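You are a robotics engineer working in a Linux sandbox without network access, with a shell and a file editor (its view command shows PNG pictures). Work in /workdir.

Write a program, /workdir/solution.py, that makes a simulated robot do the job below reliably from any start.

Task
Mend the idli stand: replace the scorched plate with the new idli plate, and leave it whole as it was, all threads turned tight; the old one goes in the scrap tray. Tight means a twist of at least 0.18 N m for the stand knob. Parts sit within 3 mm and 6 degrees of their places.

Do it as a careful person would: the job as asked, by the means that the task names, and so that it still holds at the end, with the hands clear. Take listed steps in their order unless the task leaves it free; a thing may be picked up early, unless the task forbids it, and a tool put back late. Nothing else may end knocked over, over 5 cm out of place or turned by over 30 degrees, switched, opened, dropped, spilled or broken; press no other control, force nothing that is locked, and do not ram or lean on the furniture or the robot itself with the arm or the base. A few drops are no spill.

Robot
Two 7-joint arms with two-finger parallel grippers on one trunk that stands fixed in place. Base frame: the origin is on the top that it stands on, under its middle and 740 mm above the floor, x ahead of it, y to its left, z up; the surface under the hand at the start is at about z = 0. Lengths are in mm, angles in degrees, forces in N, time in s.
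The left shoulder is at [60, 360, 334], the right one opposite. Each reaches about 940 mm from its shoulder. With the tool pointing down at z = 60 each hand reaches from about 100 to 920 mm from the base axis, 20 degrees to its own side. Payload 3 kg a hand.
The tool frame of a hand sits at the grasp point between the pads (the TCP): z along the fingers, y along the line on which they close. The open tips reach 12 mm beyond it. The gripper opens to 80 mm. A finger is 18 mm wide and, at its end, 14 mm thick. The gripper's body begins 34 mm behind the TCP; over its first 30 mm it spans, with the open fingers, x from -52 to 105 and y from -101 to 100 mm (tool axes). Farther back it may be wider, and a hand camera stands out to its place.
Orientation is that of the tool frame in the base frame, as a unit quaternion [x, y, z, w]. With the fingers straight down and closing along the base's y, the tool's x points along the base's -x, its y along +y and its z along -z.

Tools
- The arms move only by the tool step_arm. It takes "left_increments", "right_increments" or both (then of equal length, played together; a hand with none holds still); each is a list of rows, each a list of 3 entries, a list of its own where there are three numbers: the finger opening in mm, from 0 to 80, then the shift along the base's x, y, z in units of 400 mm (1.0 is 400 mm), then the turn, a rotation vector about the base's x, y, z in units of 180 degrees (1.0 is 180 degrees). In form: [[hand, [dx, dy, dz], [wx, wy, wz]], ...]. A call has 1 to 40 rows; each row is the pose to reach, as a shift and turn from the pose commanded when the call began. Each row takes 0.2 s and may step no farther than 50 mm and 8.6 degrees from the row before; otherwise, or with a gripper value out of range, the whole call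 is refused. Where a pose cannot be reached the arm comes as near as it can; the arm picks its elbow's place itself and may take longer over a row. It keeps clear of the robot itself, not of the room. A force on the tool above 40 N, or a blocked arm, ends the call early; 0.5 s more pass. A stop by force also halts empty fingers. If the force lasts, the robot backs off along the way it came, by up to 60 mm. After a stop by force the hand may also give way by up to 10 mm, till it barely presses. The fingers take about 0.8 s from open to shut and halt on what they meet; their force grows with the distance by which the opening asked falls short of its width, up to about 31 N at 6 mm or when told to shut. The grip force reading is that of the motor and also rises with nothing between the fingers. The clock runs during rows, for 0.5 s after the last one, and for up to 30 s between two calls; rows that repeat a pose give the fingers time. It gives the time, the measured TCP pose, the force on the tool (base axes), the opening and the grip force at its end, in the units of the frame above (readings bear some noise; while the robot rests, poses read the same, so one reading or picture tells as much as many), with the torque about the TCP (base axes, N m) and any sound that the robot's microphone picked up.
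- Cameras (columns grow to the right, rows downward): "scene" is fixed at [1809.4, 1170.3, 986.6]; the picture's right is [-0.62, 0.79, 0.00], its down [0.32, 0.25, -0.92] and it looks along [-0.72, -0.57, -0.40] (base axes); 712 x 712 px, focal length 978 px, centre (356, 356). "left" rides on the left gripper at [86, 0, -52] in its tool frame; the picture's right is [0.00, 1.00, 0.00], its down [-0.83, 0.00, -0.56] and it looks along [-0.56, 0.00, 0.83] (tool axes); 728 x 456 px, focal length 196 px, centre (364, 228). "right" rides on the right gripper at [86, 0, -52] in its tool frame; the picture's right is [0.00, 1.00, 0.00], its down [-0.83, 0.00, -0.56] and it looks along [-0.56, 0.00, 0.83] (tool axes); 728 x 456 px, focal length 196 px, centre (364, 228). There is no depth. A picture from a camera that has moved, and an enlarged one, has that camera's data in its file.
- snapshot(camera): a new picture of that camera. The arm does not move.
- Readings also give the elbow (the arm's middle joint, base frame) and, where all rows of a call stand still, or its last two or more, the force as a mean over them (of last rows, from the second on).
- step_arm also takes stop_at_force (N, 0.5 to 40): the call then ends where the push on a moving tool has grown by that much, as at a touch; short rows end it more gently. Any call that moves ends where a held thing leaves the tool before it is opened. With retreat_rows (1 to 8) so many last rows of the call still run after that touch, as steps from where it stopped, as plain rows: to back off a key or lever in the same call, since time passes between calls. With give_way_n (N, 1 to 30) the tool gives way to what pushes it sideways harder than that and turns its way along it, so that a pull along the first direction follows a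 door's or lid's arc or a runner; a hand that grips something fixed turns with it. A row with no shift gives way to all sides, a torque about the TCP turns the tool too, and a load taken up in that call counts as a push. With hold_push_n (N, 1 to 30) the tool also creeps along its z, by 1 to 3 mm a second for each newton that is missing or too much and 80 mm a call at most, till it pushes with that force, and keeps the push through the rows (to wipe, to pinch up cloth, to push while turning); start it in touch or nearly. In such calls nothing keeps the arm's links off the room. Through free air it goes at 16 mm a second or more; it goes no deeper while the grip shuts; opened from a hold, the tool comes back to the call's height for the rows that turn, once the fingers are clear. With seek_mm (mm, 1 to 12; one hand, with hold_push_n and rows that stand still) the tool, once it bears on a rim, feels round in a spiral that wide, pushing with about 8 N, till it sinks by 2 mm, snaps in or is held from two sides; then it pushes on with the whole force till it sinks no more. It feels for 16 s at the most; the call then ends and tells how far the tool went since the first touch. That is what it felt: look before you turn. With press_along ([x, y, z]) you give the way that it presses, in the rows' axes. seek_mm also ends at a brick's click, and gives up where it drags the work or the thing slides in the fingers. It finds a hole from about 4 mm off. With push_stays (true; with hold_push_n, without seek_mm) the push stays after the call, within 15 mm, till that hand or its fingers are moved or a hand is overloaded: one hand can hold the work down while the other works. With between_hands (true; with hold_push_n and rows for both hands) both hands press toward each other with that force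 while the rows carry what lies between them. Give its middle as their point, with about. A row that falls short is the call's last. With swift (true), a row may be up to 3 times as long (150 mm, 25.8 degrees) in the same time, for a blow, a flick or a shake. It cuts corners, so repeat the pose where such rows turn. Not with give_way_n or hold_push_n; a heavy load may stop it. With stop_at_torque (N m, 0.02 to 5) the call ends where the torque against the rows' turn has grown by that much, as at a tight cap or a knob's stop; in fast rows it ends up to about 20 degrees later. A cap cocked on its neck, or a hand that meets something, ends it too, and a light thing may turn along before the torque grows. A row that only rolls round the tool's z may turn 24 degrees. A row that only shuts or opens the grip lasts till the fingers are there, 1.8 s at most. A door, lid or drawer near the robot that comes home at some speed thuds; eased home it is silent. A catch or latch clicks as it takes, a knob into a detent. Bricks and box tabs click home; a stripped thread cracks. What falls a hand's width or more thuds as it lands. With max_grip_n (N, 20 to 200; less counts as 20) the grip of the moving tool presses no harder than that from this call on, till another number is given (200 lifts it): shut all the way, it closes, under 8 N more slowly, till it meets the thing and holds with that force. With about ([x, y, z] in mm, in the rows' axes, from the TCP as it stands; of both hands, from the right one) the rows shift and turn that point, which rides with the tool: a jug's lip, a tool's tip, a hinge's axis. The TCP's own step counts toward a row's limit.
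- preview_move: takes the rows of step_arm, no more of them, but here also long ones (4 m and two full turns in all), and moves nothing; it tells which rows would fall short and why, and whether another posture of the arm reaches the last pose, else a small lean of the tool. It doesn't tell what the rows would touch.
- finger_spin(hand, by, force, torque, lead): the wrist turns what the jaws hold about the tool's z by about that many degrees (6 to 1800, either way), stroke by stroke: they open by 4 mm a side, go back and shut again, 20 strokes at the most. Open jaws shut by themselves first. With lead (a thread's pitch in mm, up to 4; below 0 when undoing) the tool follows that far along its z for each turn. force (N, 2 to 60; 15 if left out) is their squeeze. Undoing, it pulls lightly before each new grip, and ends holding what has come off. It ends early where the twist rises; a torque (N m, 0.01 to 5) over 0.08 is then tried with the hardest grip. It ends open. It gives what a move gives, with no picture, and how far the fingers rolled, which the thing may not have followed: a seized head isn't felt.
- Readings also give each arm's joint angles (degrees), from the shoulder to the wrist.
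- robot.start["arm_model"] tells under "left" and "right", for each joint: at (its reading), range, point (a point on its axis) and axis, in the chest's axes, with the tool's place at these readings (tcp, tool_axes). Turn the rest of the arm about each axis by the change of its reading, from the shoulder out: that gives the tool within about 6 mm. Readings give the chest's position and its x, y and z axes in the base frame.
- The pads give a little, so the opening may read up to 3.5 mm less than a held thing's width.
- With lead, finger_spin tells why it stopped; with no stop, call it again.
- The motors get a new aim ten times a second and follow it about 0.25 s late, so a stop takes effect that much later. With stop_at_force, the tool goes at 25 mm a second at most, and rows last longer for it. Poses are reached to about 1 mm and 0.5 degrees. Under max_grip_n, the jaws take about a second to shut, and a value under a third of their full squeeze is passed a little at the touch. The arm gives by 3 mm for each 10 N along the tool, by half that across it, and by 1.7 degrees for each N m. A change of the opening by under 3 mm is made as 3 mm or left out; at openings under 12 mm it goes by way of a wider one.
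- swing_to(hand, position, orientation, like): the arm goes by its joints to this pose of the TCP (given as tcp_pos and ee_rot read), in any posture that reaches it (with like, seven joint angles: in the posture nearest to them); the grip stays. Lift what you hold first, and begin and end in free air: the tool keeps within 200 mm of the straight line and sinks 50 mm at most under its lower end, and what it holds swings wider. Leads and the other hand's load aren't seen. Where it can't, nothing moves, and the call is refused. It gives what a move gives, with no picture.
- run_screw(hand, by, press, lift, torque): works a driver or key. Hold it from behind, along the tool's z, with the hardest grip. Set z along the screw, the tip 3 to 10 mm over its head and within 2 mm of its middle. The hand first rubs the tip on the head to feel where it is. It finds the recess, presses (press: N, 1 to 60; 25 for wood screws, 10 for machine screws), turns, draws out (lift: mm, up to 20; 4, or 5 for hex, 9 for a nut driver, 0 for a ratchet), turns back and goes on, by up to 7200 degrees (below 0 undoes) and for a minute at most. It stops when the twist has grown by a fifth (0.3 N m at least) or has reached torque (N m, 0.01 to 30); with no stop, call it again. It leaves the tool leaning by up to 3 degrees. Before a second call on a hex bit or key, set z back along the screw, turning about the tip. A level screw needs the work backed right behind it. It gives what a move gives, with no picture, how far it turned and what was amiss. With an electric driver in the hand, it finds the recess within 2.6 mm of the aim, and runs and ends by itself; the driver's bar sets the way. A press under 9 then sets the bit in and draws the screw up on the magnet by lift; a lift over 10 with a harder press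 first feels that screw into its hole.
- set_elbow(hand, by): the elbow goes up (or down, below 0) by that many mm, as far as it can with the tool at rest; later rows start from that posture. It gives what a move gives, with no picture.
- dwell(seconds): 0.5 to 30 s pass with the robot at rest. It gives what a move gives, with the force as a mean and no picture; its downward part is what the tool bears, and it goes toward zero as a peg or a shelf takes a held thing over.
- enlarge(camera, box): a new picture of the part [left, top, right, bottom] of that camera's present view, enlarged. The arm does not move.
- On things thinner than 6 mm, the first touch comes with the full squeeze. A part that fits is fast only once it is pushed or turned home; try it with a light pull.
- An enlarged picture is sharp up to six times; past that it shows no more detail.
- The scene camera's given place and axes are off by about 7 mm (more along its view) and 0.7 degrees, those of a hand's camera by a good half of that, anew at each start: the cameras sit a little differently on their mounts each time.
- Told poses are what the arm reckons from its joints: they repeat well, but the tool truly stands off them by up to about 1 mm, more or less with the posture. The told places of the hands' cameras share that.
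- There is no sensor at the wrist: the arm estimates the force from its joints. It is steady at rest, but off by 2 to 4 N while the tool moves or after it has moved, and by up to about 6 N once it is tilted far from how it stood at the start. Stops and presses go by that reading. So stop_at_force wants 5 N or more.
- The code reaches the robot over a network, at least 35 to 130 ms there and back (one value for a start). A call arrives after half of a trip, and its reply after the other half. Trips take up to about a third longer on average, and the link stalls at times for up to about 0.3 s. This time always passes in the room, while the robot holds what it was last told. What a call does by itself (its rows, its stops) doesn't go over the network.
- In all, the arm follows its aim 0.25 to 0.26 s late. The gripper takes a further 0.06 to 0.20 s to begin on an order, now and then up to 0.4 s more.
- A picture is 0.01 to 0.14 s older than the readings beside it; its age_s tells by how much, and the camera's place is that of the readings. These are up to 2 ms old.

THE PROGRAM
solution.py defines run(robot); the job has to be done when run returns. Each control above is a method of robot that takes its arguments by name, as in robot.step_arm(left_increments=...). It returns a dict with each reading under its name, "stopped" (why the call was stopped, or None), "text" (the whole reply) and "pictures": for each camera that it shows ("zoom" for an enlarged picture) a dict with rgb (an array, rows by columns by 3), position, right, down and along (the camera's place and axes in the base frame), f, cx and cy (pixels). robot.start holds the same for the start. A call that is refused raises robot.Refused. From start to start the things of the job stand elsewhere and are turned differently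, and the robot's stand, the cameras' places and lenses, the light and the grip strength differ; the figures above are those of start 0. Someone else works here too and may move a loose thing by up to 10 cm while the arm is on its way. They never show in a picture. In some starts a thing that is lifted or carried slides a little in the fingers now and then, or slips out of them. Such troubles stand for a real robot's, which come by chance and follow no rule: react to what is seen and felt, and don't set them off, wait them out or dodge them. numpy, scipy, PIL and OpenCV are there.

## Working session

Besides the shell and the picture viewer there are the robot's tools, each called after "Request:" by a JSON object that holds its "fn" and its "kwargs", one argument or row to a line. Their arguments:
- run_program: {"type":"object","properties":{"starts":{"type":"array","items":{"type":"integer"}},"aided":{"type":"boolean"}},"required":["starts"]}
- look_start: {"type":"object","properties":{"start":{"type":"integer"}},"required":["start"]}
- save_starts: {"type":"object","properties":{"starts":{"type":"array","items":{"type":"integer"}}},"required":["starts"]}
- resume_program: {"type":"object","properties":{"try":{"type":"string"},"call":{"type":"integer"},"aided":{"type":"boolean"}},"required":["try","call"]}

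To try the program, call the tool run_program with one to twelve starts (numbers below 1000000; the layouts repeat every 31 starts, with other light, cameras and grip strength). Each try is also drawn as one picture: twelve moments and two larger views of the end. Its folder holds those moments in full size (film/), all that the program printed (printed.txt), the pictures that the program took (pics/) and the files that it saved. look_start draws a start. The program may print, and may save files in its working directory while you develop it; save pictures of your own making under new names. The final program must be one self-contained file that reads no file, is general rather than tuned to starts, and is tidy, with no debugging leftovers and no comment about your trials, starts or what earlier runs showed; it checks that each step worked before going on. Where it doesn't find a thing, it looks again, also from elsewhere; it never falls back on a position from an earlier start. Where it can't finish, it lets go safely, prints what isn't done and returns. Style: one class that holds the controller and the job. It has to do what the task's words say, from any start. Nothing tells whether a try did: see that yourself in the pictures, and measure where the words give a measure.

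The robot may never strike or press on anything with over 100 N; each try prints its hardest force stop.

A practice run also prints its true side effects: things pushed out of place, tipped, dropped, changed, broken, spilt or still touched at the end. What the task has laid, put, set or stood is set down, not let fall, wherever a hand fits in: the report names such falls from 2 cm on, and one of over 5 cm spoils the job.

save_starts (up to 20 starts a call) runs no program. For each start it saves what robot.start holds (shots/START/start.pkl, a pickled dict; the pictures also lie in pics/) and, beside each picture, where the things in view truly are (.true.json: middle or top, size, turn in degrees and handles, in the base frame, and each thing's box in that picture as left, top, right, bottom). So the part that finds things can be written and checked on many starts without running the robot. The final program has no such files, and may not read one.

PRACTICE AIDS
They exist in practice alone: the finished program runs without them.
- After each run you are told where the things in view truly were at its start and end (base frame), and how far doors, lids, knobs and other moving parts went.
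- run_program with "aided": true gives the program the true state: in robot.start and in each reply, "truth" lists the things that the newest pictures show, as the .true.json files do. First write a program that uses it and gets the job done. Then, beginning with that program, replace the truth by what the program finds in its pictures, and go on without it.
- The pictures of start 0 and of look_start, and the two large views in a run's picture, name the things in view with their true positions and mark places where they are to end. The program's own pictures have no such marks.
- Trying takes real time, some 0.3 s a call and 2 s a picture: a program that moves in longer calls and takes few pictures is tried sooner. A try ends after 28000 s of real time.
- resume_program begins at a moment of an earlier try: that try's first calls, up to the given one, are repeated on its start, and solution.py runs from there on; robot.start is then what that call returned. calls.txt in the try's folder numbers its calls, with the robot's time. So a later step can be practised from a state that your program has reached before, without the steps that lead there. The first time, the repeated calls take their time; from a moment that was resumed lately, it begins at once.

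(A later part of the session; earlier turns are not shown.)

```bash
cd /workdir; sed -n 900,1250p src.py
```

```text
        self.tall_distance = CELL * cv2.distanceTransform(1 - tall, cv2.DIST_L2, 5)

    def survey(self):
        views = list(itertools.islice(self.overviews(), 4))
        self.search_stand(views)
        for hand in sorted(SIDE, key=lambda hand: hand != self.hand):
            self.calibrate(hand)
        self.home = self.top
        self.lying[NEW] = self.search_plate(views)
        self.tray = self.search_tray(views)
        self.draw_map(views)

    def free_spots(self, radius, near, z):
        """Points at a height over bare places for a thing of that radius: the handiest ones, and a spread of the rest.

        Those come first that leave room for the plates that are still on the stand.
        """
        def plates_beside(spot):
            return len(spread(wide[np.linalg.norm(wide - spot, axis=1) > radius + PLATE_RADIUS + 10], 2 * PLATE_RADIUS + 10))

        ticks = np.arange(-MAP_HALF, MAP_HALF + 1, CELL)
        cells = np.dstack(np.meshgrid(ticks, ticks))[::2, ::2].reshape(-1, 2)
        room = np.minimum(CELL * cv2.distanceTransform(self.free, cv2.DIST_L2, 5)[::2, ::2].ravel(), self.room(cells))
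        room[(cells[:, 0] < 120) | (abs(cells - MIDDLE[:2, 3]).max(1) > SURVEYED)] = 0
        from_robot = np.linalg.norm(cells[:, None] - [(0, 0), *map(self.shoulder, SIDE)], axis=2).min(1)
        cost = np.linalg.norm(cells - near[:2, 3], axis=1) + 3 * np.maximum(280 - from_robot, 0)
        cost += 60 * np.maximum(radius + 20 - room, 0)
        fits, wide = room > radius + 5, cells[room > PLATE_RADIUS + 10]
        spots = spread(cells[fits][np.argsort(cost[fits])], 34)
        if not spots:
            raise RuntimeError('the table has no room left')
        spots.sort(key=lambda spot: -min(plates_beside(spot), len(self.stack) - 1))
        spots = np.c_[spots, np.full(len(spots), z)]
        return spots[:12], spots[12::len(spots) // 30 + 1]

    def overlap(self, plate):
        """How far a plate on the table has to come out to be clear of the stand."""
        return max(0, 2 * PLATE_RADIUS + 8 - apart(plate, self.stand))

    def check_spot(self, spot, radius):
        view = self.look((*spot[:2, 3], 0), radius + 25)
        flat, ticks = self.flatten(view, at_height(pose(spot[:3, 3]), 0), radius + 8, 3)
        other = ~self.is_table(view, flat, 0.25) & np.isfinite(flat[..., 0]) & (np.hypot(ticks, ticks[:, None]) < radius + 8)
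        if cv2.erode(np.uint8(other), np.ones((5, 5))).any():
            self.blocked.append(spot)
            raise RuntimeError('something lies where it meant to set down')

    def check_stand(self):
        before = self.stand
        count = self.see_stand(self.stand, 12)
        if count is None:
            count = self.see_stand(self.stand, 120)
        if count != len(self.stack) or apart(self.stand, before) > 25:
            raise RuntimeError('the stand is not as it was left')

    def see_knob_height(self, highest=ROD_TOP + 5):
        """The height of the knob's underside on or over the rod: where its dark neck ends against the steel."""
        view = self.look((*self.stand[:2, 3], ROD_TOP), 32)
        bearing = heading_of((view['camera'] - self.stand)[:2, 3])
        ring = self.stand[:2, 3] + polar(NECK_RADIUS, bearing + np.arange(-60, 61, 10))
        heights = np.arange(highest, KNOB_SEAT - 8, -0.25)
        points = np.array([[(*spot, z) for spot in ring] for z in heights])
        bright = np.nan_to_num(np.median(self.sample(view['image'], self.project(view, points)).mean(2), 1), nan=9)
        return heights[6 + (bright[6:] - bright[:-6] > 0.45).argmax()]

    # ------------------------------------------------------------------ handling plates

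    def hub_grip(self, plate, like, depth):
        """The tool pose, turned like another, with the pads' middle that deep under the top of the hub."""
        lean = np.cross((0, 0, 1), plate[:3, 2]) * (tilt_of(plate) > 1.5)
        rotation = Rotation.from_rotvec(lean).as_matrix() @ like[:3, :3]
        return pose(apply(plate, (0, 0, HUB_TOP - depth)) - rotation @ (0, 0, PAD_MIDDLE), rotation)

    def see_lying(self, name, reach):
        """Look for a thing on the table where it was last seen, and note its pose."""
        guess = self.lying.pop(name)
        self.missing = name
        if name == KNOB:
            found = self.find_knob(self.look(guess[:3, 3], reach + 40), guess, reach)
        else:
            found = self.find_loose_plate(self.look(apply(guess, (0, 0, FACE_TOP)), reach + 90), guess, reach)
        if found is None or apart(found, guess) > reach + 10:
            raise RuntimeError('the %s is not where it was' % name)
        self.lying[name], self.missing = found, None
        return found

    def check_lying(self, name, reach):
        """As see_lying, for a thing that should still lie as it did."""
        before, found = self.lying[name], self.see_lying(name, reach)
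        if apart(found, before) > 25 or found[:3, 2] @ before[:3, 2] < 0.8:
            raise RuntimeError('the %s has been moved' % name)
        return found

    def close_on(self, name, width):
        self.lying.pop(name, None)
        self.missing = name
        self.set_fingers(0)
        if not self.holds(width):
            raise RuntimeError('the fingers missed the %s' % name)

    def push(self, goal, step, touch, slack=4):
        """Go to a pose against light drag, as on the rod; fail where something bars the way."""
        for _ in range(4):
            before = self.tcp(self.hand)
            if not self.move(goal, step, touch=touch):
                return
            if np.linalg.norm(self.tcp(self.hand)[:3, 3] - goal[:3, 3]) < slack:
                return
            if np.linalg.norm(self.tcp(self.hand)[:3, 3] - before[:3, 3]) < 3:
                break
        raise RuntimeError('something is in the way of the %s hand' % self.hand)

    def see_held(self, held):
        """The pose in the tool frame of the plate in the hand, given where it should be."""
        self.check_held(HUB_WIDTH, 'plate')
        tcp = self.tcp(self.hand)
        plate = self.find_plate(self.look(apply(tcp @ held, (0, 0, FACE_TOP)), PLATE_RADIUS + 15), tcp @ held, 10,
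                                ((0, 0), (-4, 0), (0, 8), (0, -8), (-8, 0), (0, 16), (0, -16)))
        return held if plate is None else np.linalg.inv(tcp) @ plate

    def grip_top(self, like):
        """Grip the hub of the top plate, as deep as the rod allows."""
        grip = self.hub_grip(self.top, like, GRIP_DEPTH)
        grip[2, 3] = max(grip[2, 3], LOWEST_ON_ROD)
        self.move(at_height(grip, HOVER))
        self.move(at_height(grip, grip[2, 3] + 22), 20)
        self.settle(at_height(grip, grip[2, 3] + 22))
        self.push(grip, 5, 6, 2)
        self.set_fingers(0)
        if not self.holds(HUB_WIDTH):
            raise RuntimeError('the fingers missed the hub')
        self.refuge = self.tcp(self.hand)

    def fetch_from_stand(self, grip):
        """Draw the top plate off the rod; return its pose in the tool frame.

        It goes up in stages: fingers that lose the plate shut on the rod, and would take the whole stand along.
        """
        self.grip_top(grip)
        self.missing = self.stack.pop()
        for z in np.linspace(self.refuge[2, 3], HOVER, LEVELS + 2 - len(self.stack))[1:]:
            self.push(at_height(self.refuge, z), 8, 12)
            self.call('dwell', seconds=0.5)
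            self.check_held(HUB_WIDTH, 'plate')
        return np.linalg.inv(self.refuge) @ self.top

    def fetch_from_table(self, name, grip, depth):
        """Take up a plate that lies on the table; return its pose in the tool frame."""
        self.cross(grip, 45)
        self.check_lying(name, 110)
        near = self.hub_grip(self.lying[name], grip, depth)
        self.move(at_height(near, near[2, 3] + 60))
        self.call('dwell', seconds=0.5)
        plate = self.check_lying(name, 20)
        grip = self.hub_grip(plate, grip, depth)
        self.settle(at_height(grip, grip[2, 3] + 25))
        self.push(grip, 8, 6, 2)
        self.close_on(name, HUB_WIDTH)
        self.refuge = self.tcp(self.hand)
        held = np.linalg.inv(self.refuge) @ plate
        outward = (plate - self.stand)[:3, 3] * (1, 1, 0) / apart(plate, self.stand)
        if self.overlap(plate) and self.stack:
            self.refuge = pose(outward * self.overlap(plate) + (0, 0, 1)) @ self.refuge
            self.push(self.refuge, 8, 10)
        self.push(at_height(self.refuge, self.refuge[2, 3] + 15), 5, 12)
        self.refuge = self.level_pose(self.refuge @ held, 0) @ np.linalg.inv(held)
        self.move(at_height(self.refuge, HOVER), 30)
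        self.call('dwell', seconds=0.5)
        return held

    @staticmethod
    def level_pose(T, z):
        return pose((*T[:2, 3], z), turn('z', yaw_of(T)))

    def lower(self, goal):
        """Go straight down till the hand or its load bears on something; return whether that is at the goal."""
        height = self.tcp(self.hand)[2, 3]
        for z, step, touch in ((min(goal[2, 3] + 15, height), 10, 10), (goal[2, 3] - 4, 5, 5)):
            for _ in range(8):
                touched = self.move(at_height(goal, z), step, touch=touch)
                before, height = height, self.tcp(self.hand)[2, 3]
                if not touched or height < goal[2, 3] + 2 or before - height < 1.2:
                    break
        return height < goal[2, 3] + 15

    def set_down(self, goal):
        if not self.lower(goal):
            raise RuntimeError('something is under what the %s hand is setting down' % self.hand)
        self.release()

    def release(self):
        self.set_fingers(80)
        self.refuge = None
        self.rise(max(HOVER, self.tcp(self.hand)[2, 3]))
        self.call('dwell', seconds=0.5)

    def lay_plate(self, name, held, drop, floor):
        """Carry the held plate to the drop pose, and lay it on the table or in the tray."""
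        def laid(held):
            return pose((*drop[:2, 3], floor), turn('z', yaw_of(drop @ held))) @ np.linalg.inv(held)

        self.refuge = drop
        held = self.see_held(held)
        self.cross(laid(held))
        held = self.see_held(held)
        self.set_down(laid(held))
        self.lying[name] = laid(held) @ held
        self.see_lying(name, 25)

    def choose_place(self, source, scrap, leans):
        """Plan the way from a point to the scrap tray or a bare spot; return grip, drop and the floor's height."""
        def set_out(*places):
            turns = np.arange(-120, 121, 30)
            return self.set_out([transfers(source, goals, turns, [lean]) for lean in leans for goals in places], PLATE_LOAD)

        height = HUB_TOP - GRIP_DEPTH + PAD_MIDDLE
        route = scrap and set_out([(*self.tray[:2, 3], TRAY_FLOOR + height)])
        if route:
            grip, drop = route
            if not self.see_tray() or apart(self.tray, drop) > 30:
                raise RuntimeError('the scrap tray has been moved')
            drop[:2, 3] = self.tray[:2, 3]
            return grip, drop, TRAY_FLOOR
        route = set_out(*self.free_spots(PLATE_RADIUS, self.tray if scrap else self.stand, height))
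        if route is None:
            raise RuntimeError('no arm has a clear way to a bare spot')
        self.check_spot(route[1], PLATE_RADIUS)
        return *route, 0

    def unstack(self):
        """Move the top plate to a bare spot or, if it is the scorched one, to the scrap tray."""
        level = len(self.stack) - 1
        scrap = level == 0 or self.stack[-1] == SCORCHED
        grip, drop, floor = self.choose_place((*self.stand[:2, 3], self.seat(level) + HUB_TOP), scrap, [LEAN])
        self.cross(grip, 45)
        self.check_stand()
        if self.top_scorched:
            self.stack[-1], self.wanted[level] = SCORCHED, NEW
        if self.top_scorched == scrap:
            self.yaws.append(yaw_of(self.top) - STAGGER * level)
            self.lay_plate(self.stack[-1], self.fetch_from_stand(grip), drop, floor)
        elif scrap:
            raise RuntimeError('no plate looks scorched')

    def shift(self, name):
        """Move a plate on the table to a bare spot or, if it is the scorched one, to the scrap tray."""
        if tilt_of(self.lying[name]) > 90:
            return self.flip(name)
        grip, drop, floor = self.choose_place(apply(self.lying[name], (0, 0, HUB_TOP)), name == SCORCHED, [LEAN, 25, 5])
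        self.lay_plate(name, self.fetch_from_table(name, grip, GRIP_DEPTH), drop, floor)

    def flip(self, name):
        """Turn an overturned plate: raise its edge on one finger, pinch it, and let it down on the other finger."""
        def frames(spots, headings):
            return pose(np.reshape(spots, (-1, 1, 3)) * (1, 1, 0), turn('z', np.ravel(headings))).reshape(-1, 4, 4)

        plate = self.lying[name]
        gaps = frames(plate[:3, 3], yaw_of(plate) + np.add.outer((0, 120, 240), (-10, 0, 10)))
        spots = frames(np.vstack(self.free_spots(PLATE_RADIUS + 15, plate, 0))[::2], np.arange(0, 360, 30))
        pairs = np.array([(gap @ scoop_pose(side), spot @ scoop_pose(-side)) for side in (1, -1)
                          for gap in gaps for spot in spots if abs(wrap(yaw_of(spot) - yaw_of(gap))) > 30])
        route = self.set_out([self.with_room(pairs, name)], HANGING_LOAD, heights=[HIGH])
        if route is None:
            raise RuntimeError('no arm has room to turn the %s over' % name)
        side = np.sign(route[0][2, 1])
        gap, spot = route[0] @ np.linalg.inv(scoop_pose(side)), route[1] @ np.linalg.inv(scoop_pose(-side))
        self.check_spot(spot, PLATE_RADIUS)
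        self.move(at_height(route[0], HIGH), arc=True)
        for z, reach in ((HIGH, 110), (HOVER, 20)):
            self.move(gap @ scoop_pose(side, z=z))
            self.call('dwell', seconds=0.5)
            gap[:2, 3] = self.check_lying(name, reach)[:2, 3]
        self.settle(gap @ scoop_pose(side, z=70))
        self.push(gap @ scoop_pose(side), 5, 6, 2)
        self.missing = name
        del self.lying[name]
        self.move(gap @ scoop_pose(side, 53), 5)
        for tilt, bank, deeper in ((16, 59, 2), (28, 68, 6), (42, 60, 9), (55, 40, 12), (57, 22, 12)):
            edge = polar(2 * PLATE_RADIUS, tilt) - (PLATE_RADIUS + 3, 0)
            self.move(gap @ scoop_pose(side, *edge - polar(40, -bank), bank) @ pose((0, 0, deeper)), 8)
        self.set_fingers(24)
        self.move(self.tcp(self.hand) @ pose((0, 0, 6)), 4)
        self.close_on(name, EDGE_WIDTH)
        self.refuge = spot @ scoop_pose(-side, 41, 79)
        self.move(pose(gap[:3, :3] @ (45, 0, 10)) @ self.tcp(self.hand), 12)
        self.lift(HIGH, step=20)
        self.move(at_height(self.refuge, HIGH), 25, arc=True)
        self.lift(125, step=25)
        self.move(self.refuge, 5, touch=5)
        self.set_fingers(80)
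        self.move(spot @ scoop_pose(-side, 51), 5)
        self.move(spot @ scoop_pose(-side, 85), 4)
        self.release()
        self.lying[name] = spot
        self.see_lying(name, 50)

    def wanted_yaw(self, level):
        """The yaw that keeps the stack's stagger, by the median of what the plates had."""
        return self.yaws[-1] + np.median(wrap(np.array(self.yaws) - self.yaws[-1], 120)) + self.lag + STAGGER * level

    def restack(self):
        """Thread the next plate onto the rod."""
        level = len(self.stack)
        name = self.wanted[level]
        twist = wrap(self.wanted_yaw(level) - yaw_of(self.lying[name]), 120)
        turns = [angle for angle in (twist - 120, twist, twist + 120) if abs(angle) < 165]
        goal = *self.stand[:2, 3], self.seat(level) + HUB_TOP + 3
        route = self.set_out([transfers(apply(self.lying[name], (0, 0, HUB_TOP)), [goal], turns, [LEAN])], PLATE_LOAD)
        if route is None:
            return self.shift(name)
        grip, drop = route
        self.check_stand()
        held = self.fetch_from_table(name, grip, GRIP_DEPTH if level else GRIP_DEPTH - 2)

        def seated(held):
            plate = self.level_pose(drop @ held, self.seat(level))
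            plate = plate @ pose(rotation=turn('z', wrap(self.wanted_yaw(level) - yaw_of(plate), 120)))
            plate[:2, 3] = self.stand[:2, 3]
            return plate @ np.linalg.inv(held)

        held = self.see_held(held)
        self.cross(seated(held))
        goal = seated(self.see_held(held))
        self.thread(goal, ROD_TOP - self.seat(level) - HUB_BOTTOM)
        self.refuge = at_height(self.tcp(self.hand), max(goal[2, 3], LOWEST_ON_ROD + 4))
        self.set_down(self.refuge)
        self.stack.append(name)
        self.missing = None
        self.check_stand()

    def thread(self, goal, rise, wiggle=0):
        """Get the held thing's bore over the rod's tip, which it meets that far above the goal."""
        for over in SIDESTEPS @ at_height(goal, goal[2, 3] + rise + 4):
            self.move(over, 10)
            self.settle(over)
            self.move(at_height(over, over[2, 3] - 13), 3, touch=6)
            for angle in (-wiggle, wiggle, 0):
                if self.tcp(self.hand)[2, 3] < over[2, 3] - 9:
                    return
                if angle:
                    self.roll(angle, 6, hold_push_n=12)
            self.lift(over[2, 3], step=5)
        raise RuntimeError('the bore does not find the rod')

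    def top_error(self):
        """How far the top plate has to be turned to keep the stagger."""
        return wrap(self.wanted_yaw(len(self.stack) - 1) - yaw_of(self.top), 120)

    def top_gap(self):
        return self.top[2, 3] - self.seat(len(self.stack) - 1)
```

```bash
cd /workdir; sed -n 1250,1590p src.py
```

```text
    def align_top(self):
        """Raise the top plate a little on the rod, turn it into place and seat it."""
        level = len(self.stack) - 1
        hub = *self.stand[:2, 3], self.seat(level) + HUB_TOP
        route = self.set_out([transfers(hub, [hub], [self.top_error()], [LEAN])], heights=[HOVER])
        if route is None:
            raise RuntimeError('no arm has a clear way to the top plate')
        self.check_stand()
        self.grip_top(route[0])
        self.count = None
        goal = self.stand @ pose(rotation=turn('z', self.top_error())) @ np.linalg.inv(self.stand) @ self.refuge
        self.push(at_height(self.refuge, goal[2, 3] + 5), 5, 10)
        self.move(at_height(goal, goal[2, 3] + 5), 3)
        self.set_down(at_height(goal, max(goal[2, 3] - self.top_gap(), LOWEST_ON_ROD + 4)))
        self.check_stand()

    # ------------------------------------------------------------------ handling the knob

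    def knob_grip(self, like):
        """The tool pose, turned like another, that grips the knob on the rod."""
        rise = THREAD_LENGTH * np.clip(1 - self.screwed / THREAD_ANGLE, 0, 1)
        return pose((*self.stand[:2, 3], KNOB_SEAT + rise + KNOB_GRIP), like[:3, :3])

    def reach_round_knob(self, grip):
        self.set_fingers(48)
        self.settle(at_height(grip, grip[2, 3] + 28))
        self.push(grip, 8, 6, 2)

    def hold_knob(self):
        self.set_fingers(0)
        if not self.holds(KNOB_WIDTH):
            raise RuntimeError('the fingers missed the knob')

    def strokes(self, way):
        """Grip the knob again and again, ready to turn it that way; yield how far the wrist can go each time."""
        knob = *self.stand[:2, 3], KNOB_SEAT + KNOB_GRIP
        for roll in ROLLS:
            route = self.set_out([transfers(knob, [knob], [0], [0])], roll=roll, heights=[HOVER])
            if route:
                break
        else:
            raise RuntimeError('no arm has room to turn the knob')
        self.check_stand()
        place = self.stand
        self.reach_round_knob(self.knob_grip(route[0]))
        while True:
            grip = self.knob_grip(route[0] @ pose(rotation=turn('z', -way * roll)))
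            strayed = apart(place, self.stand) > 3
            grip[:2, 3] = (self.stand if strayed else place)[:2, 3]
            self.set_fingers(48)
            self.roll(wrap(yaw_of(self.tcp(self.hand)) - yaw_of(grip)), 22)
            self.move(grip)
            self.hold_knob()
            if strayed and self.screwed > 300:
                self.carry_stand(place)
            yield 2 * roll

    def carry_stand(self, place, angle=0):
        """Lift the stand a little by its knob, turn it by an angle, and set it down at a place nearby."""
        goal = pose((*place[:2, 3], 0), turn('z', angle)) @ np.linalg.inv(self.stand) @ self.tcp(self.hand)
        self.lift(goal[2, 3] + 5, step=3)
        self.move(at_height(goal, goal[2, 3] + 5), 3)
        self.move(goal, 3)
        self.check_stand()

    def turn_to(self, top):
        """How far the stand has to be turned for its top plate to lie like that."""
        return wrap(yaw_of(top) - yaw_of(self.top), 120)

    def put_back(self):
        """Undo what the twisting has shifted and turned the stand by."""
        home, self.home = self.home, None
        knob = *self.stand[:2, 3], KNOB_SEAT + KNOB_GRIP
        route = self.set_out([transfers(knob, [knob], [self.turn_to(home)], [0])], heights=[HOVER])
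        if route is None:
            raise RuntimeError('no arm has room to put the stand back')
        self.cross(route[0])
        self.check_stand()
        self.reach_round_knob(self.knob_grip(route[0]))
        self.hold_knob()
        self.check_stand()
        self.carry_stand(home, self.turn_to(home))
        self.release()

    def twist(self, angle, push, steps=1):
        """Turn the knob while pressing on it; return how far the stand turned along, and the torque's mean reading."""
        before, torques = self.top, []
        for _ in range(steps):
            self.roll(angle / steps, 15, hold_push_n=push)
            torques.append(self.readings[self.hand + '_moment'][2])
        self.check_stand()
        slip = abs(self.turn_to(before))
        self.screwed += angle - np.sign(angle) * slip
        return slip, np.mean(torques)

    def loosen(self):
        """Turn the knob off its thread: in short steps at first, pressing harder if the stand turns along."""
        extra = 0
        for stroke in self.strokes(-1):
            tight = self.screwed > THREAD_ANGLE - 30
            for angle in [15, 15, stroke - 30] if tight else [stroke]:
                if self.twist(-angle, PUSH * (1.5 if tight else 0.7) + extra)[0] > 5:
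                    extra += 3.5
                if extra > PUSH * (0.5 if tight else 1):
                    raise RuntimeError('the stand turns along with the knob')
            if self.screwed < -60:
                held_back = self.overlap(self.lying[NEW]) > 30 and self.turn_to(self.home) > -CREEP / 2
                self.lag = CREEP if held_back else 0  # a plate wedged under the stack keeps it from following
                return self.release()

    def tighten(self):
        """Screw the knob down till the twist is ample; press harder if the stand turns along before that."""
        push, running = PUSH, []
        for stroke in self.strokes(1):
            quick = np.clip(THREAD_ANGLE - 20 - self.screwed, 0, stroke) // NIP * NIP
            for angle in filter(None, [quick] + [NIP] * int((stroke - quick) // NIP)):
                slip, torque = self.twist(angle, min(push, 2 * PUSH), 3 if angle == NIP else 1)
                if self.screwed < THREAD_ANGLE:
                    running.append(torque)
                twist, turned_along = torque - np.median(running or 0), slip > 2 and angle == NIP
                if twist > (TIGHT if turned_along else 1.5 * TIGHT) and angle == NIP and self.knob_is_down():
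                    self.twist_reached = twist
                    return self.release()
                push += 4 * turned_along
                if slip > 15 or push > 3 * PUSH or self.screwed > 1.3 * THREAD_ANGLE:
                    raise RuntimeError('the knob does not come tight')

    def knob_is_down(self):
        return self.see_knob_height() < KNOB_SEAT + 3

    def lay_knob(self, drop):
        self.refuge = drop
        self.cross(drop)
        self.set_down(drop)
        self.lying[KNOB] = pose((*drop[:2, 3], 0))
        self.see_lying(KNOB, 40)

    def take_knob_off(self):
        """Lift the unscrewed knob off the rod, and stand it on the table."""
        knob = *self.stand[:2, 3], KNOB_SEAT + KNOB_GRIP
        spots = self.free_spots(KNOB_ROOM, self.stand, KNOB_GRIP)
        route = self.set_out([transfers(knob, some, np.arange(-60, 61, 30), [0]) for some in spots], KNOB_LOAD)
        if route is None:
            raise RuntimeError('no arm has a clear way for the knob')
        grip, drop = route
        self.check_spot(drop, 30)
        self.cross(grip, 45)
        self.check_stand()
        grip = self.knob_grip(grip)
        self.refuge, self.missing = grip, KNOB
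        self.reach_round_knob(grip)
        self.close_on(KNOB, KNOB_WIDTH)
        self.lift(grip[2, 3] + 6, step=3)
        self.call('dwell', seconds=0.5)
        self.check_stand()
        if self.top_gap() > 3:
            self.screwed, self.missing = 150, None
            return self.set_down(grip)
        self.lift(HOVER, step=8)
        self.screwed = None
        self.lay_knob(drop)

    def fetch_knob(self, grip):
        """Take up the knob from where it lies loose."""
        self.cross(grip, 45)
        grip[:2, 3] = self.check_lying(KNOB, 110)[:2, 3]
        self.move(at_height(grip, min(HOVER, grip[2, 3] + 90)))
        self.call('dwell', seconds=0.5)
        grip[:2, 3] = self.check_lying(KNOB, 20)[:2, 3]
        self.set_fingers(52)
        self.settle(at_height(grip, grip[2, 3] + 30))
        if not self.lower(at_height(grip, grip[2, 3] + 4)):
            raise RuntimeError('the fingers do not get round the knob')
        self.close_on(KNOB, KNOB_WIDTH)
        self.refuge = self.tcp(self.hand)
        self.lift(HOVER, step=20)

    def right_knob(self):
        """Tip a fallen knob a quarter turn toward upright, or else move it to where there is room for that."""
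        knob = self.lying[KNOB]
        source, tilt, turns = knob[:3, 3] + (0, 0, KNOB_GRIP), tilt_of(knob), np.arange(-90, 91, 45)
        spots, choices = np.vstack(self.free_spots(KNOB_ROOM, MIDDLE, KNOB_GRIP)), []
        if tilt > 45 and knob[2, 3] == 0:
            yaws = heading_of(knob[:, 2]) + np.arange(0, 360, 360 if tilt < 135 else 30)
            choices.append([transfers(source, spots, turns, TIPPING[::way], yaws + 90 - 90 * way) for way in (1, -1)])
        for askew in ([0], [-30, -15, 15, 30]):
            yaws = heading_of(knob[:, 2]) + np.add.outer((0, 90, 180, 270), askew).ravel()
            choices.append([transfers(source, spots[::2], turns, [lean], yaws) for lean in (0, 15, 30, 45)])
        route = self.set_out([self.with_room(np.concatenate(pairs), KNOB) for pairs in choices], KNOB_LOAD)
        if route is None:
            raise RuntimeError('no arm has a clear way to the fallen knob')
        self.check_spot(route[1], 30)
        self.fetch_knob(route[0])
        self.lay_knob(route[1])

    def put_knob_on(self):
        """Set the knob on the tip of the rod."""
        goal = *self.stand[:2, 3], KNOB_SEAT + KNOB_GRIP
        pairs = transfers((*self.lying[KNOB][:2, 3], KNOB_GRIP), [goal], np.arange(-90, 91, 30), [0])
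        route = self.set_out([self.with_room(pairs, KNOB)], KNOB_LOAD, WIGGLE)
        if route is None:
            return self.right_knob()
        grip, drop = route
        self.check_stand()
        self.fetch_knob(grip)
        drop[:2, 3] = self.stand[:2, 3]
        self.cross(drop)
        self.move(at_height(drop, ROD_TOP + KNOB_GRIP + 15), 10)
        self.call('dwell', seconds=0.5)
        self.check_stand()
        self.check_held(KNOB_WIDTH, KNOB)
        drop[:3, 3] = *self.stand[:2, 3], self.tcp(self.hand)[2, 3] - self.see_knob_height(ROD_TOP + 22) + KNOB_SEAT
        self.thread(drop, ROD_TOP - KNOB_SEAT, WIGGLE)
        if self.see_knob_height() > ROD_TOP - 4:
            raise RuntimeError('the knob is not on the rod')
        self.screwed, self.missing = 0, None
        self.release()

    # ------------------------------------------------------------------ the job

    def scrapped(self):
        return SCORCHED in self.lying and apart(self.lying[SCORCHED], self.tray) < 35

    def is_propped(self, plate):
        """Whether a loose plate rests on another thing; one that is wedged under the stack is best left there."""
        rim = apply(plate, RIM_UNDERSIDE)
        if self.overlap(plate):
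            nearest = np.linalg.norm(rim[:, :2] - self.stand[:2, 3], axis=1).argmin()
            return rim[nearest, 2] > self.seat(max(len(self.stack) - 1, 0)) + HUB_BOTTOM
        return rim[:, 2].max() > TRAY_TOP or apart(plate, self.tray) < 0.75 * TRAY_SIZE

    def astray(self):
        """A sound plate that lies upside down, on another thing or in the scrap tray; or None."""
        return next((name for name, T in self.lying.items()
                     if name not in (KNOB, SCORCHED) and (tilt_of(T) > 90 or self.is_propped(T))), None)

    def nudged(self):
        """Whether the work has moved the stand; if it is far from its place, someone else put it there."""
        if self.home is None or apart(self.stand, self.home) > 30:
            return False
        return apart(self.stand, self.home) > 2 or abs(self.turn_to(self.home)) > 4

    def inspect(self):
        """Look the finished work over: the stand, then the scrap tray."""
        self.go_over(self.stand[:2, 3])
        self.check_stand()
        self.go_over(self.tray[:2, 3])
        self.see_tray()
        self.see_lying(SCORCHED, 110)
        self.inspected = self.scrapped()

    def next_step(self):
        """The step that the state of things calls for, as a method and its arguments; None when all is done."""
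        if self.tall_distance is None:
            return self.survey,
        if KNOB in self.lying and (tilt_of(self.lying[KNOB]) > 45 or self.lying[KNOB][2, 3] > 0):
            return self.right_knob,
        if self.astray():
            return self.shift, self.astray()
        if SCORCHED not in self.lying:
            if self.screwed is not None:
                return self.loosen if self.screwed > 0 else self.take_knob_off,
            return self.unstack,
        if not self.scrapped():
            return self.shift, SCORCHED
        if self.screwed is None:
            if self.stack and (abs(self.top_error()) > 3 or self.top_gap() > 4):
                return self.align_top,
            return self.restack if len(self.stack) < LEVELS else self.put_knob_on,
        if not self.twist_reached:
            return self.tighten,
        if self.nudged():
            return self.put_back,
        return None if self.inspected else (self.inspect,)

    def let_go(self):
        """Set down what the hand holds where that is safe, and draw the hand back."""
        if self.refuge is not None and self.opening[self.hand] == 0 and self.holds((0.7, 40)):
            if apart(self.tcp(self.hand), self.refuge) > 10:
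                self.cross(self.refuge, 15)
            self.lower(self.refuge)
        self.release()

    def recover(self):
        """Free the hand, then find the stand again, and the thing that went missing."""
        self.let_go()
        if self.tall_distance is None:
            return
        self.go_over(self.stand[:2, 3])
        if self.see_stand(self.stand, 120) is None:
            self.search_stand()
        if self.missing == KNOB:
            self.search_knob()
        elif self.missing and self.count == len(self.stack) + 1:
            self.stack.append(self.missing)
        elif self.missing:
            self.lying[self.missing] = self.search_plate()
        self.missing = None

    def attempt(self, step, *arguments):
        """Carry out a step; return whether it went well."""
        try:
            step(*arguments)
        except (RuntimeError, self.robot.Refused) as trouble:
            print('%s: %s' % (step.__name__.replace('_', ' '), trouble))
            return False
        return True

    def report(self):
        faults = {'the scorched plate is not in the scrap tray': not self.scrapped(),
                  'the new plate is not on the stand': NEW not in self.stack,
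                  'the stand lacks plates': len(self.stack) < LEVELS,
                  'the knob has not been screwed on tight': not self.twist_reached,
                  'the work has not been looked over': not self.inspected}
        if any(faults.values()):
            print('Not done: %s.' % '; '.join(fault for fault, present in faults.items() if present))
        else:
            print('Done: the stand is mended, its knob tightened with about %.2f N m.' % self.twist_reached)

    def mend(self):
        troubles, step = 0, self.next_step()
        for _ in range(MOST_STEPS):
            if step is None or troubles > MOST_TROUBLES:
                break
            if self.attempt(*step):
                step = self.next_step()
            else:
                troubles, step = troubles + 1, (self.recover,)
        if step is not None and not self.attempt(self.let_go):
            self.attempt(self.release)
        for hand in SIDE:
            self.attempt(self.park, hand)
        self.report()


def run(robot):
    IdliStandMender(robot).mend()
```

```bash
cd /workdir; ls runs/054_start255 | head -30; ls runs/054_start255/film; ls runs/054_start255/pics | sed -n 1,400p | tr '\n' ' ' | cut -c1-3000; cat dev/tail.py; cat dev/mk.sh
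```

```text
calls.txt
film
film.png
log.txt
pics
printed.txt
solution.py
start.pkl
state_000.pkl
state_075.pkl
state_190.pkl
state_213.pkl
state_224.pkl
state_254.pkl
state_280.pkl
state_290.pkl
state_324.pkl
state_353.pkl
state_511.pkl
state_586.pkl
state_657.pkl
state_744.pkl
state_825.pkl
state_903.pkl
state_986.pkl
00_0s.png
01_55s.png
02_111s.png
03_220s.png
04_342s.png
05_525s.png
06_729s.png
07_905s.png
08_1122s.png
09_1543s.png
10_1904s.png
11_2310s.png
000_left.json 000_left.png 000_right.json 000_right.png 000_scene.json 000_scene.png 009_left.json 009_left.png 016_right.json 016_right.png 023_left.json 023_left.png 030_right.json 030_right.png 034_zoom.json 034_zoom.png 037_zoom.json 037_zoom.png 042_zoom.json 042_zoom.png 049_zoom.json 049_zoom.png 056_zoom.json 056_zoom.png 067_zoom.json 067_zoom.png 071_zoom.json 071_zoom.png 079_zoom.json 079_zoom.png 086_zoom.json 086_zoom.png 092_zoom.json 092_zoom.png 093_left.json 093_left.png 1000_zoom.json 1000_zoom.png 1008_zoom.json 1008_zoom.png 1013_left.json 1013_left.png 1016_zoom.json 1016_zoom.png 1019_zoom.json 1019_zoom.png 1023_zoom.json 1023_zoom.png 1028_right.json 1028_right.png 104_zoom.json 104_zoom.png 1063_zoom.json 1063_zoom.png 1065_left.json 1065_left.png 1068_zoom.json 1068_zoom.png 1071_zoom.json 1071_zoom.png 1074_zoom.json 1074_zoom.png 1079_right.json 1079_right.png 1082_zoom.json 1082_zoom.png 1085_zoom.json 1085_zoom.png 1088_zoom.json 1088_zoom.png 1093_left.json 1093_left.png 1096_zoom.json 1096_zoom.png 1099_zoom.json 1099_zoom.png 1102_zoom.json 1102_zoom.png 1105_zoom.json 1105_zoom.png 1110_right.json 1110_right.png 119_zoom.json 119_zoom.png 122_zoom.json 122_zoom.png 124_zoom.json 124_zoom.png 131_zoom.json 131_zoom.png 138_zoom.json 138_zoom.png 145_zoom.json 145_zoom.png 152_zoom.json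 152_zoom.png 158_zoom.json 158_zoom.png 165_zoom.json 165_zoom.png 172_zoom.json 172_zoom.png 179_zoom.json 179_zoom.png 185_zoom.json 185_zoom.png 192_zoom.json 192_zoom.png 199_zoom.json 199_zoom.png 205_zoom.json 205_zoom.png 212_zoom.json 212_zoom.png 218_zoom.json 218_zoom.png 224_right.json 224_right.png 231_zoom.json 231_zoom.png 235_zoom.json 235_zoom.png 247_zoom.json 247_zoom.png 258_zoom.json 258_zoom.png 259_zoom.json 259_zoom.png 260_right.json 260_right.png 265_zoom.json 265_zoom.png 269_zoom.json 269_zoom.png 280_zoom.json 280_zoom.png 291_zoom.json 291_zoom.png 292_right.json 292_right.png 300_zoom.json 300_zoom.png 303_zoom.json 303_zoom.png 330_zoom.json 330_zoom.png 331_right.json 331_right.png 336_zoom.json 336_zoom.png 339_zoom.json 339_zoom.png 355_zoom.json 355_zoom.png 358_zoom.json 358_zoom.png 366_zoom.json 366_zoom.png 367_right.json 367_right.png 378_zoom.json 378_zoom.png 381_zoom.json 381_zoom.png 410_zoom.json 410_zoom.png 412_left.json 412_left.png 415_zoom.json 415_zoom.png 419_zoom.json 419_zoom.png 424_right.json 424_right.png 427_zoom.json 427_zoom.png 431_zoom.json 431_zoom.png 436_left.json 436_left.png 439_zoom.json 439_zoom.png 442_zoom.json 442_zoom.png 448_right.json 448_right.png 451_zoom.json 451_zoom.png 454_zoom.json 454_zoom.png 462_left.json 462_left.png 465_zoom.json 465_zoom.png 470_right.json 470_right.png 476_left.json 476_left.png 481_right.json 481_right.png 484_zoom.json 484_zoom.png 490_left.json 490_left.png 493_zoom.json 493_zoom.png 496_zoom.json 496_zoom.png 499_zoom.json 499_zoom.png 504_right.json 504_right.png 508_zoom.json 508_zoom.png 511_zoom.json 511_zoom.png 514_zo


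# ---- development harness (not part of the final program)
import time, traceback, pickle, os
def _fmt(x):
    if isinstance(x,np.ndarray) and x.shape==(4,4):
        return '<%.1f %.1f %.1f y%.1f t%.1f>'%(*x[:3,3],yaw_of(x),tilt_of(x))
    if isinstance(x,np.ndarray): return np.array2string(x,precision=1,suppress_small=True,separator=',').replace(' ','') if x.size<9 else 'arr'
    if isinstance(x,(tuple,list)): return '('+','.join(_fmt(v) for v in x[:6])+')'
    if isinstance(x,dict): return 'view' if 'image' in x else '{}'
    if isinstance(x,(float,np.floating)): return '%.2f'%x
    return 'fn' if callable(x) else str(x)
class Dev(IdliStandMender):
    def __init__(s,robot):
        s.logf=open('log.txt','w'); s.depth=0; s.n=0
        class R:
            Refused=robot.Refused; start=robot.start
            def __getattr__(_,name):
                def f(**k):
                    s.n+=1
                    try: r=getattr(robot,name)(**k)
                    except robot.Refused as e: s.log('REFUSED',name,e); raise
                    h=k.get('hand') or ('left' if 'left_increments' in k else 'right')
                    if name=='preview_move' and 'every' not in r['text']: s.log('PREVIEW',r['text'][:260])
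                    if r.get('stopped') or name=='finger_spin' or r.get('sound'):
                        s.log('STOP',name,h,r[h+'_tcp_pos'],'F',r[h+'_wrist_force'],'M',r[h+'_moment'],'w',r[h+'_gripper_width'],str(r['stopped'])[:110],{a:b for a,b in r.items() if a in('fingers rolled','strokes','sound')})
                    extra=[a for a in r if not a.startswith(('left_','right_','chest','time_s','stopped','text','pictures','truth','every','fingers rolled','strokes')) and 'would fall' not in a]
                    extra=[a for a in extra if not ('joints allow' in a or a=='taken' or 'cx and cy' in a)]
                    if extra: s.log('EXTRA',{a:r[a] for a in extra})
                    return r
                return f
        super().__init__(R())
    def log(s,*a): print('%4d %6.1f'%(s.n,s.readings['time_s']),'. '*s.depth+' '.join(map(str,a)),file=s.logf,flush=True)
    def truth(s):
        if 'truth' not in s.robot.start: return
        T=s.robot.snapshot(camera=s.hand)['truth']
        s.log('TRUTH',' | '.join('%s %s y%s t%s'%(t['name'][-10:],t['centre'],t['yaw'],t.get('tilt')) for t in T if 'scrap' not in t['name'] and 'leaf' not in t['name']).replace('.0',''))
    def dump(s):
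        pickle.dump({k:v for k,v in s.__dict__.items() if k not in('robot','logf','readings') and not callable(v)},open('state_%03d.pkl'%s.n,'wb'))
def _wrap(name,enter):
    f=getattr(IdliStandMender,name,None)
    if f is None: return
    def g(s,*a,**k):
        if enter:
            if s.depth==0: s.dump()
            s.log('>',name,*[_fmt(v) for v in a]); s.depth+=1
        t=time.process_time()
        try: r=f(s,*a,**k)
        except Exception as e:
            if enter: s.log('!',name,repr(e),'at',[f.name for f in traceback.extract_tb(e.__traceback__) if f.name!='g'],_fmt(s.tcp(s.hand)),s.readings[s.hand+'_gripper_width'])
            raise
        finally: s.depth-=enter
        if not enter: s.log(name,s.hand[0],*[_fmt(v) for v in a if name in('see_lying','close_on','thread','calibrate')],'->',_fmt(r),*_more(s,name,a))
        elif s.depth==0: s.truth()
        return r
    g.__name__=name; setattr(Dev,name,g)
def _more(s,name,a):
    if name=='calibrate': X=s.camera_error[a[0]]; return [X[:3,3].round(2),rotvec(X[:3,:3]).round(2),_fmt(s.top)]
    if name=='see_stand': return [_fmt(s.top),s.top_scorched,'q%.2f'%s.q]
    if name in('see_lying','see_held'): return ['q%.2f'%s.q]+([_fmt(s.tcp(s.hand)@s.lastheld)] if name=='see_held' else [])
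    if name in('close_on','thread','set_down','grip_top','twist'): return [_fmt(s.tcp(s.hand)),s.readings[s.hand+'_gripper_width'],s.readings[s.hand+'_gripper_force']]
    if name=='set_out': return [np.round(s.readings[s.hand+'_joint angles']).astype(int)]
    return []
_fit=IdliStandMender.fit
def _f(s,*a,**k):
    r=_fit(s,*a,**k); s.q=r[1]; return r
Dev.fit=_f; Dev.q=0
_sh=IdliStandMender.see_held
def _h(s,*a):
    s.lastheld=_sh(s,*a); return s.lastheld
IdliStandMender.see_held=_h
for _n in 'survey put_back loosen align_top take_knob_off put_knob_on tighten unstack restack shift recover flip right_knob inspect search_plate search_stand search_knob'.split(): _wrap(_n,1)
for _n in 'twist see_knob_height grip_top calibrate see_stand see_lying see_held close_on thread set_out search_tray'.split(): _wrap(_n,0)
def run(robot):
    if RESUME:
        st=pickle.load(open(RESUME,'rb')); s0=pickle.load(open(os.path.dirname(RESUME)+'/start.pkl','rb'))
        now=dict(robot.start); robot.start={**s0,**({'truth':[]} if 'truth' in now else {})}
        d=Dev(robot); d.readings.update(now); d.__dict__.update(st); d.depth=0
    else:
        pickle.dump({k:v for k,v in robot.start.items() if k!='truth'},open('start.pkl','wb')); d=Dev(robot)
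    try: HOOK(d) if HOOK else d.mend()
    except Exception: d.log(traceback.format_exc()[-700:]); d.log(d.readings['text'].replace('\n',' | ')[-1500:]); print('FAILED')
RESUME=None; HOOK=None
#!/bin/bash
# usage: mk.sh [extra python text]
cd /workdir; (cat src.py dev/tail.py; echo "$1") > solution.py; python -c "import ast;ast.parse(open('solution.py').read())" && date
```

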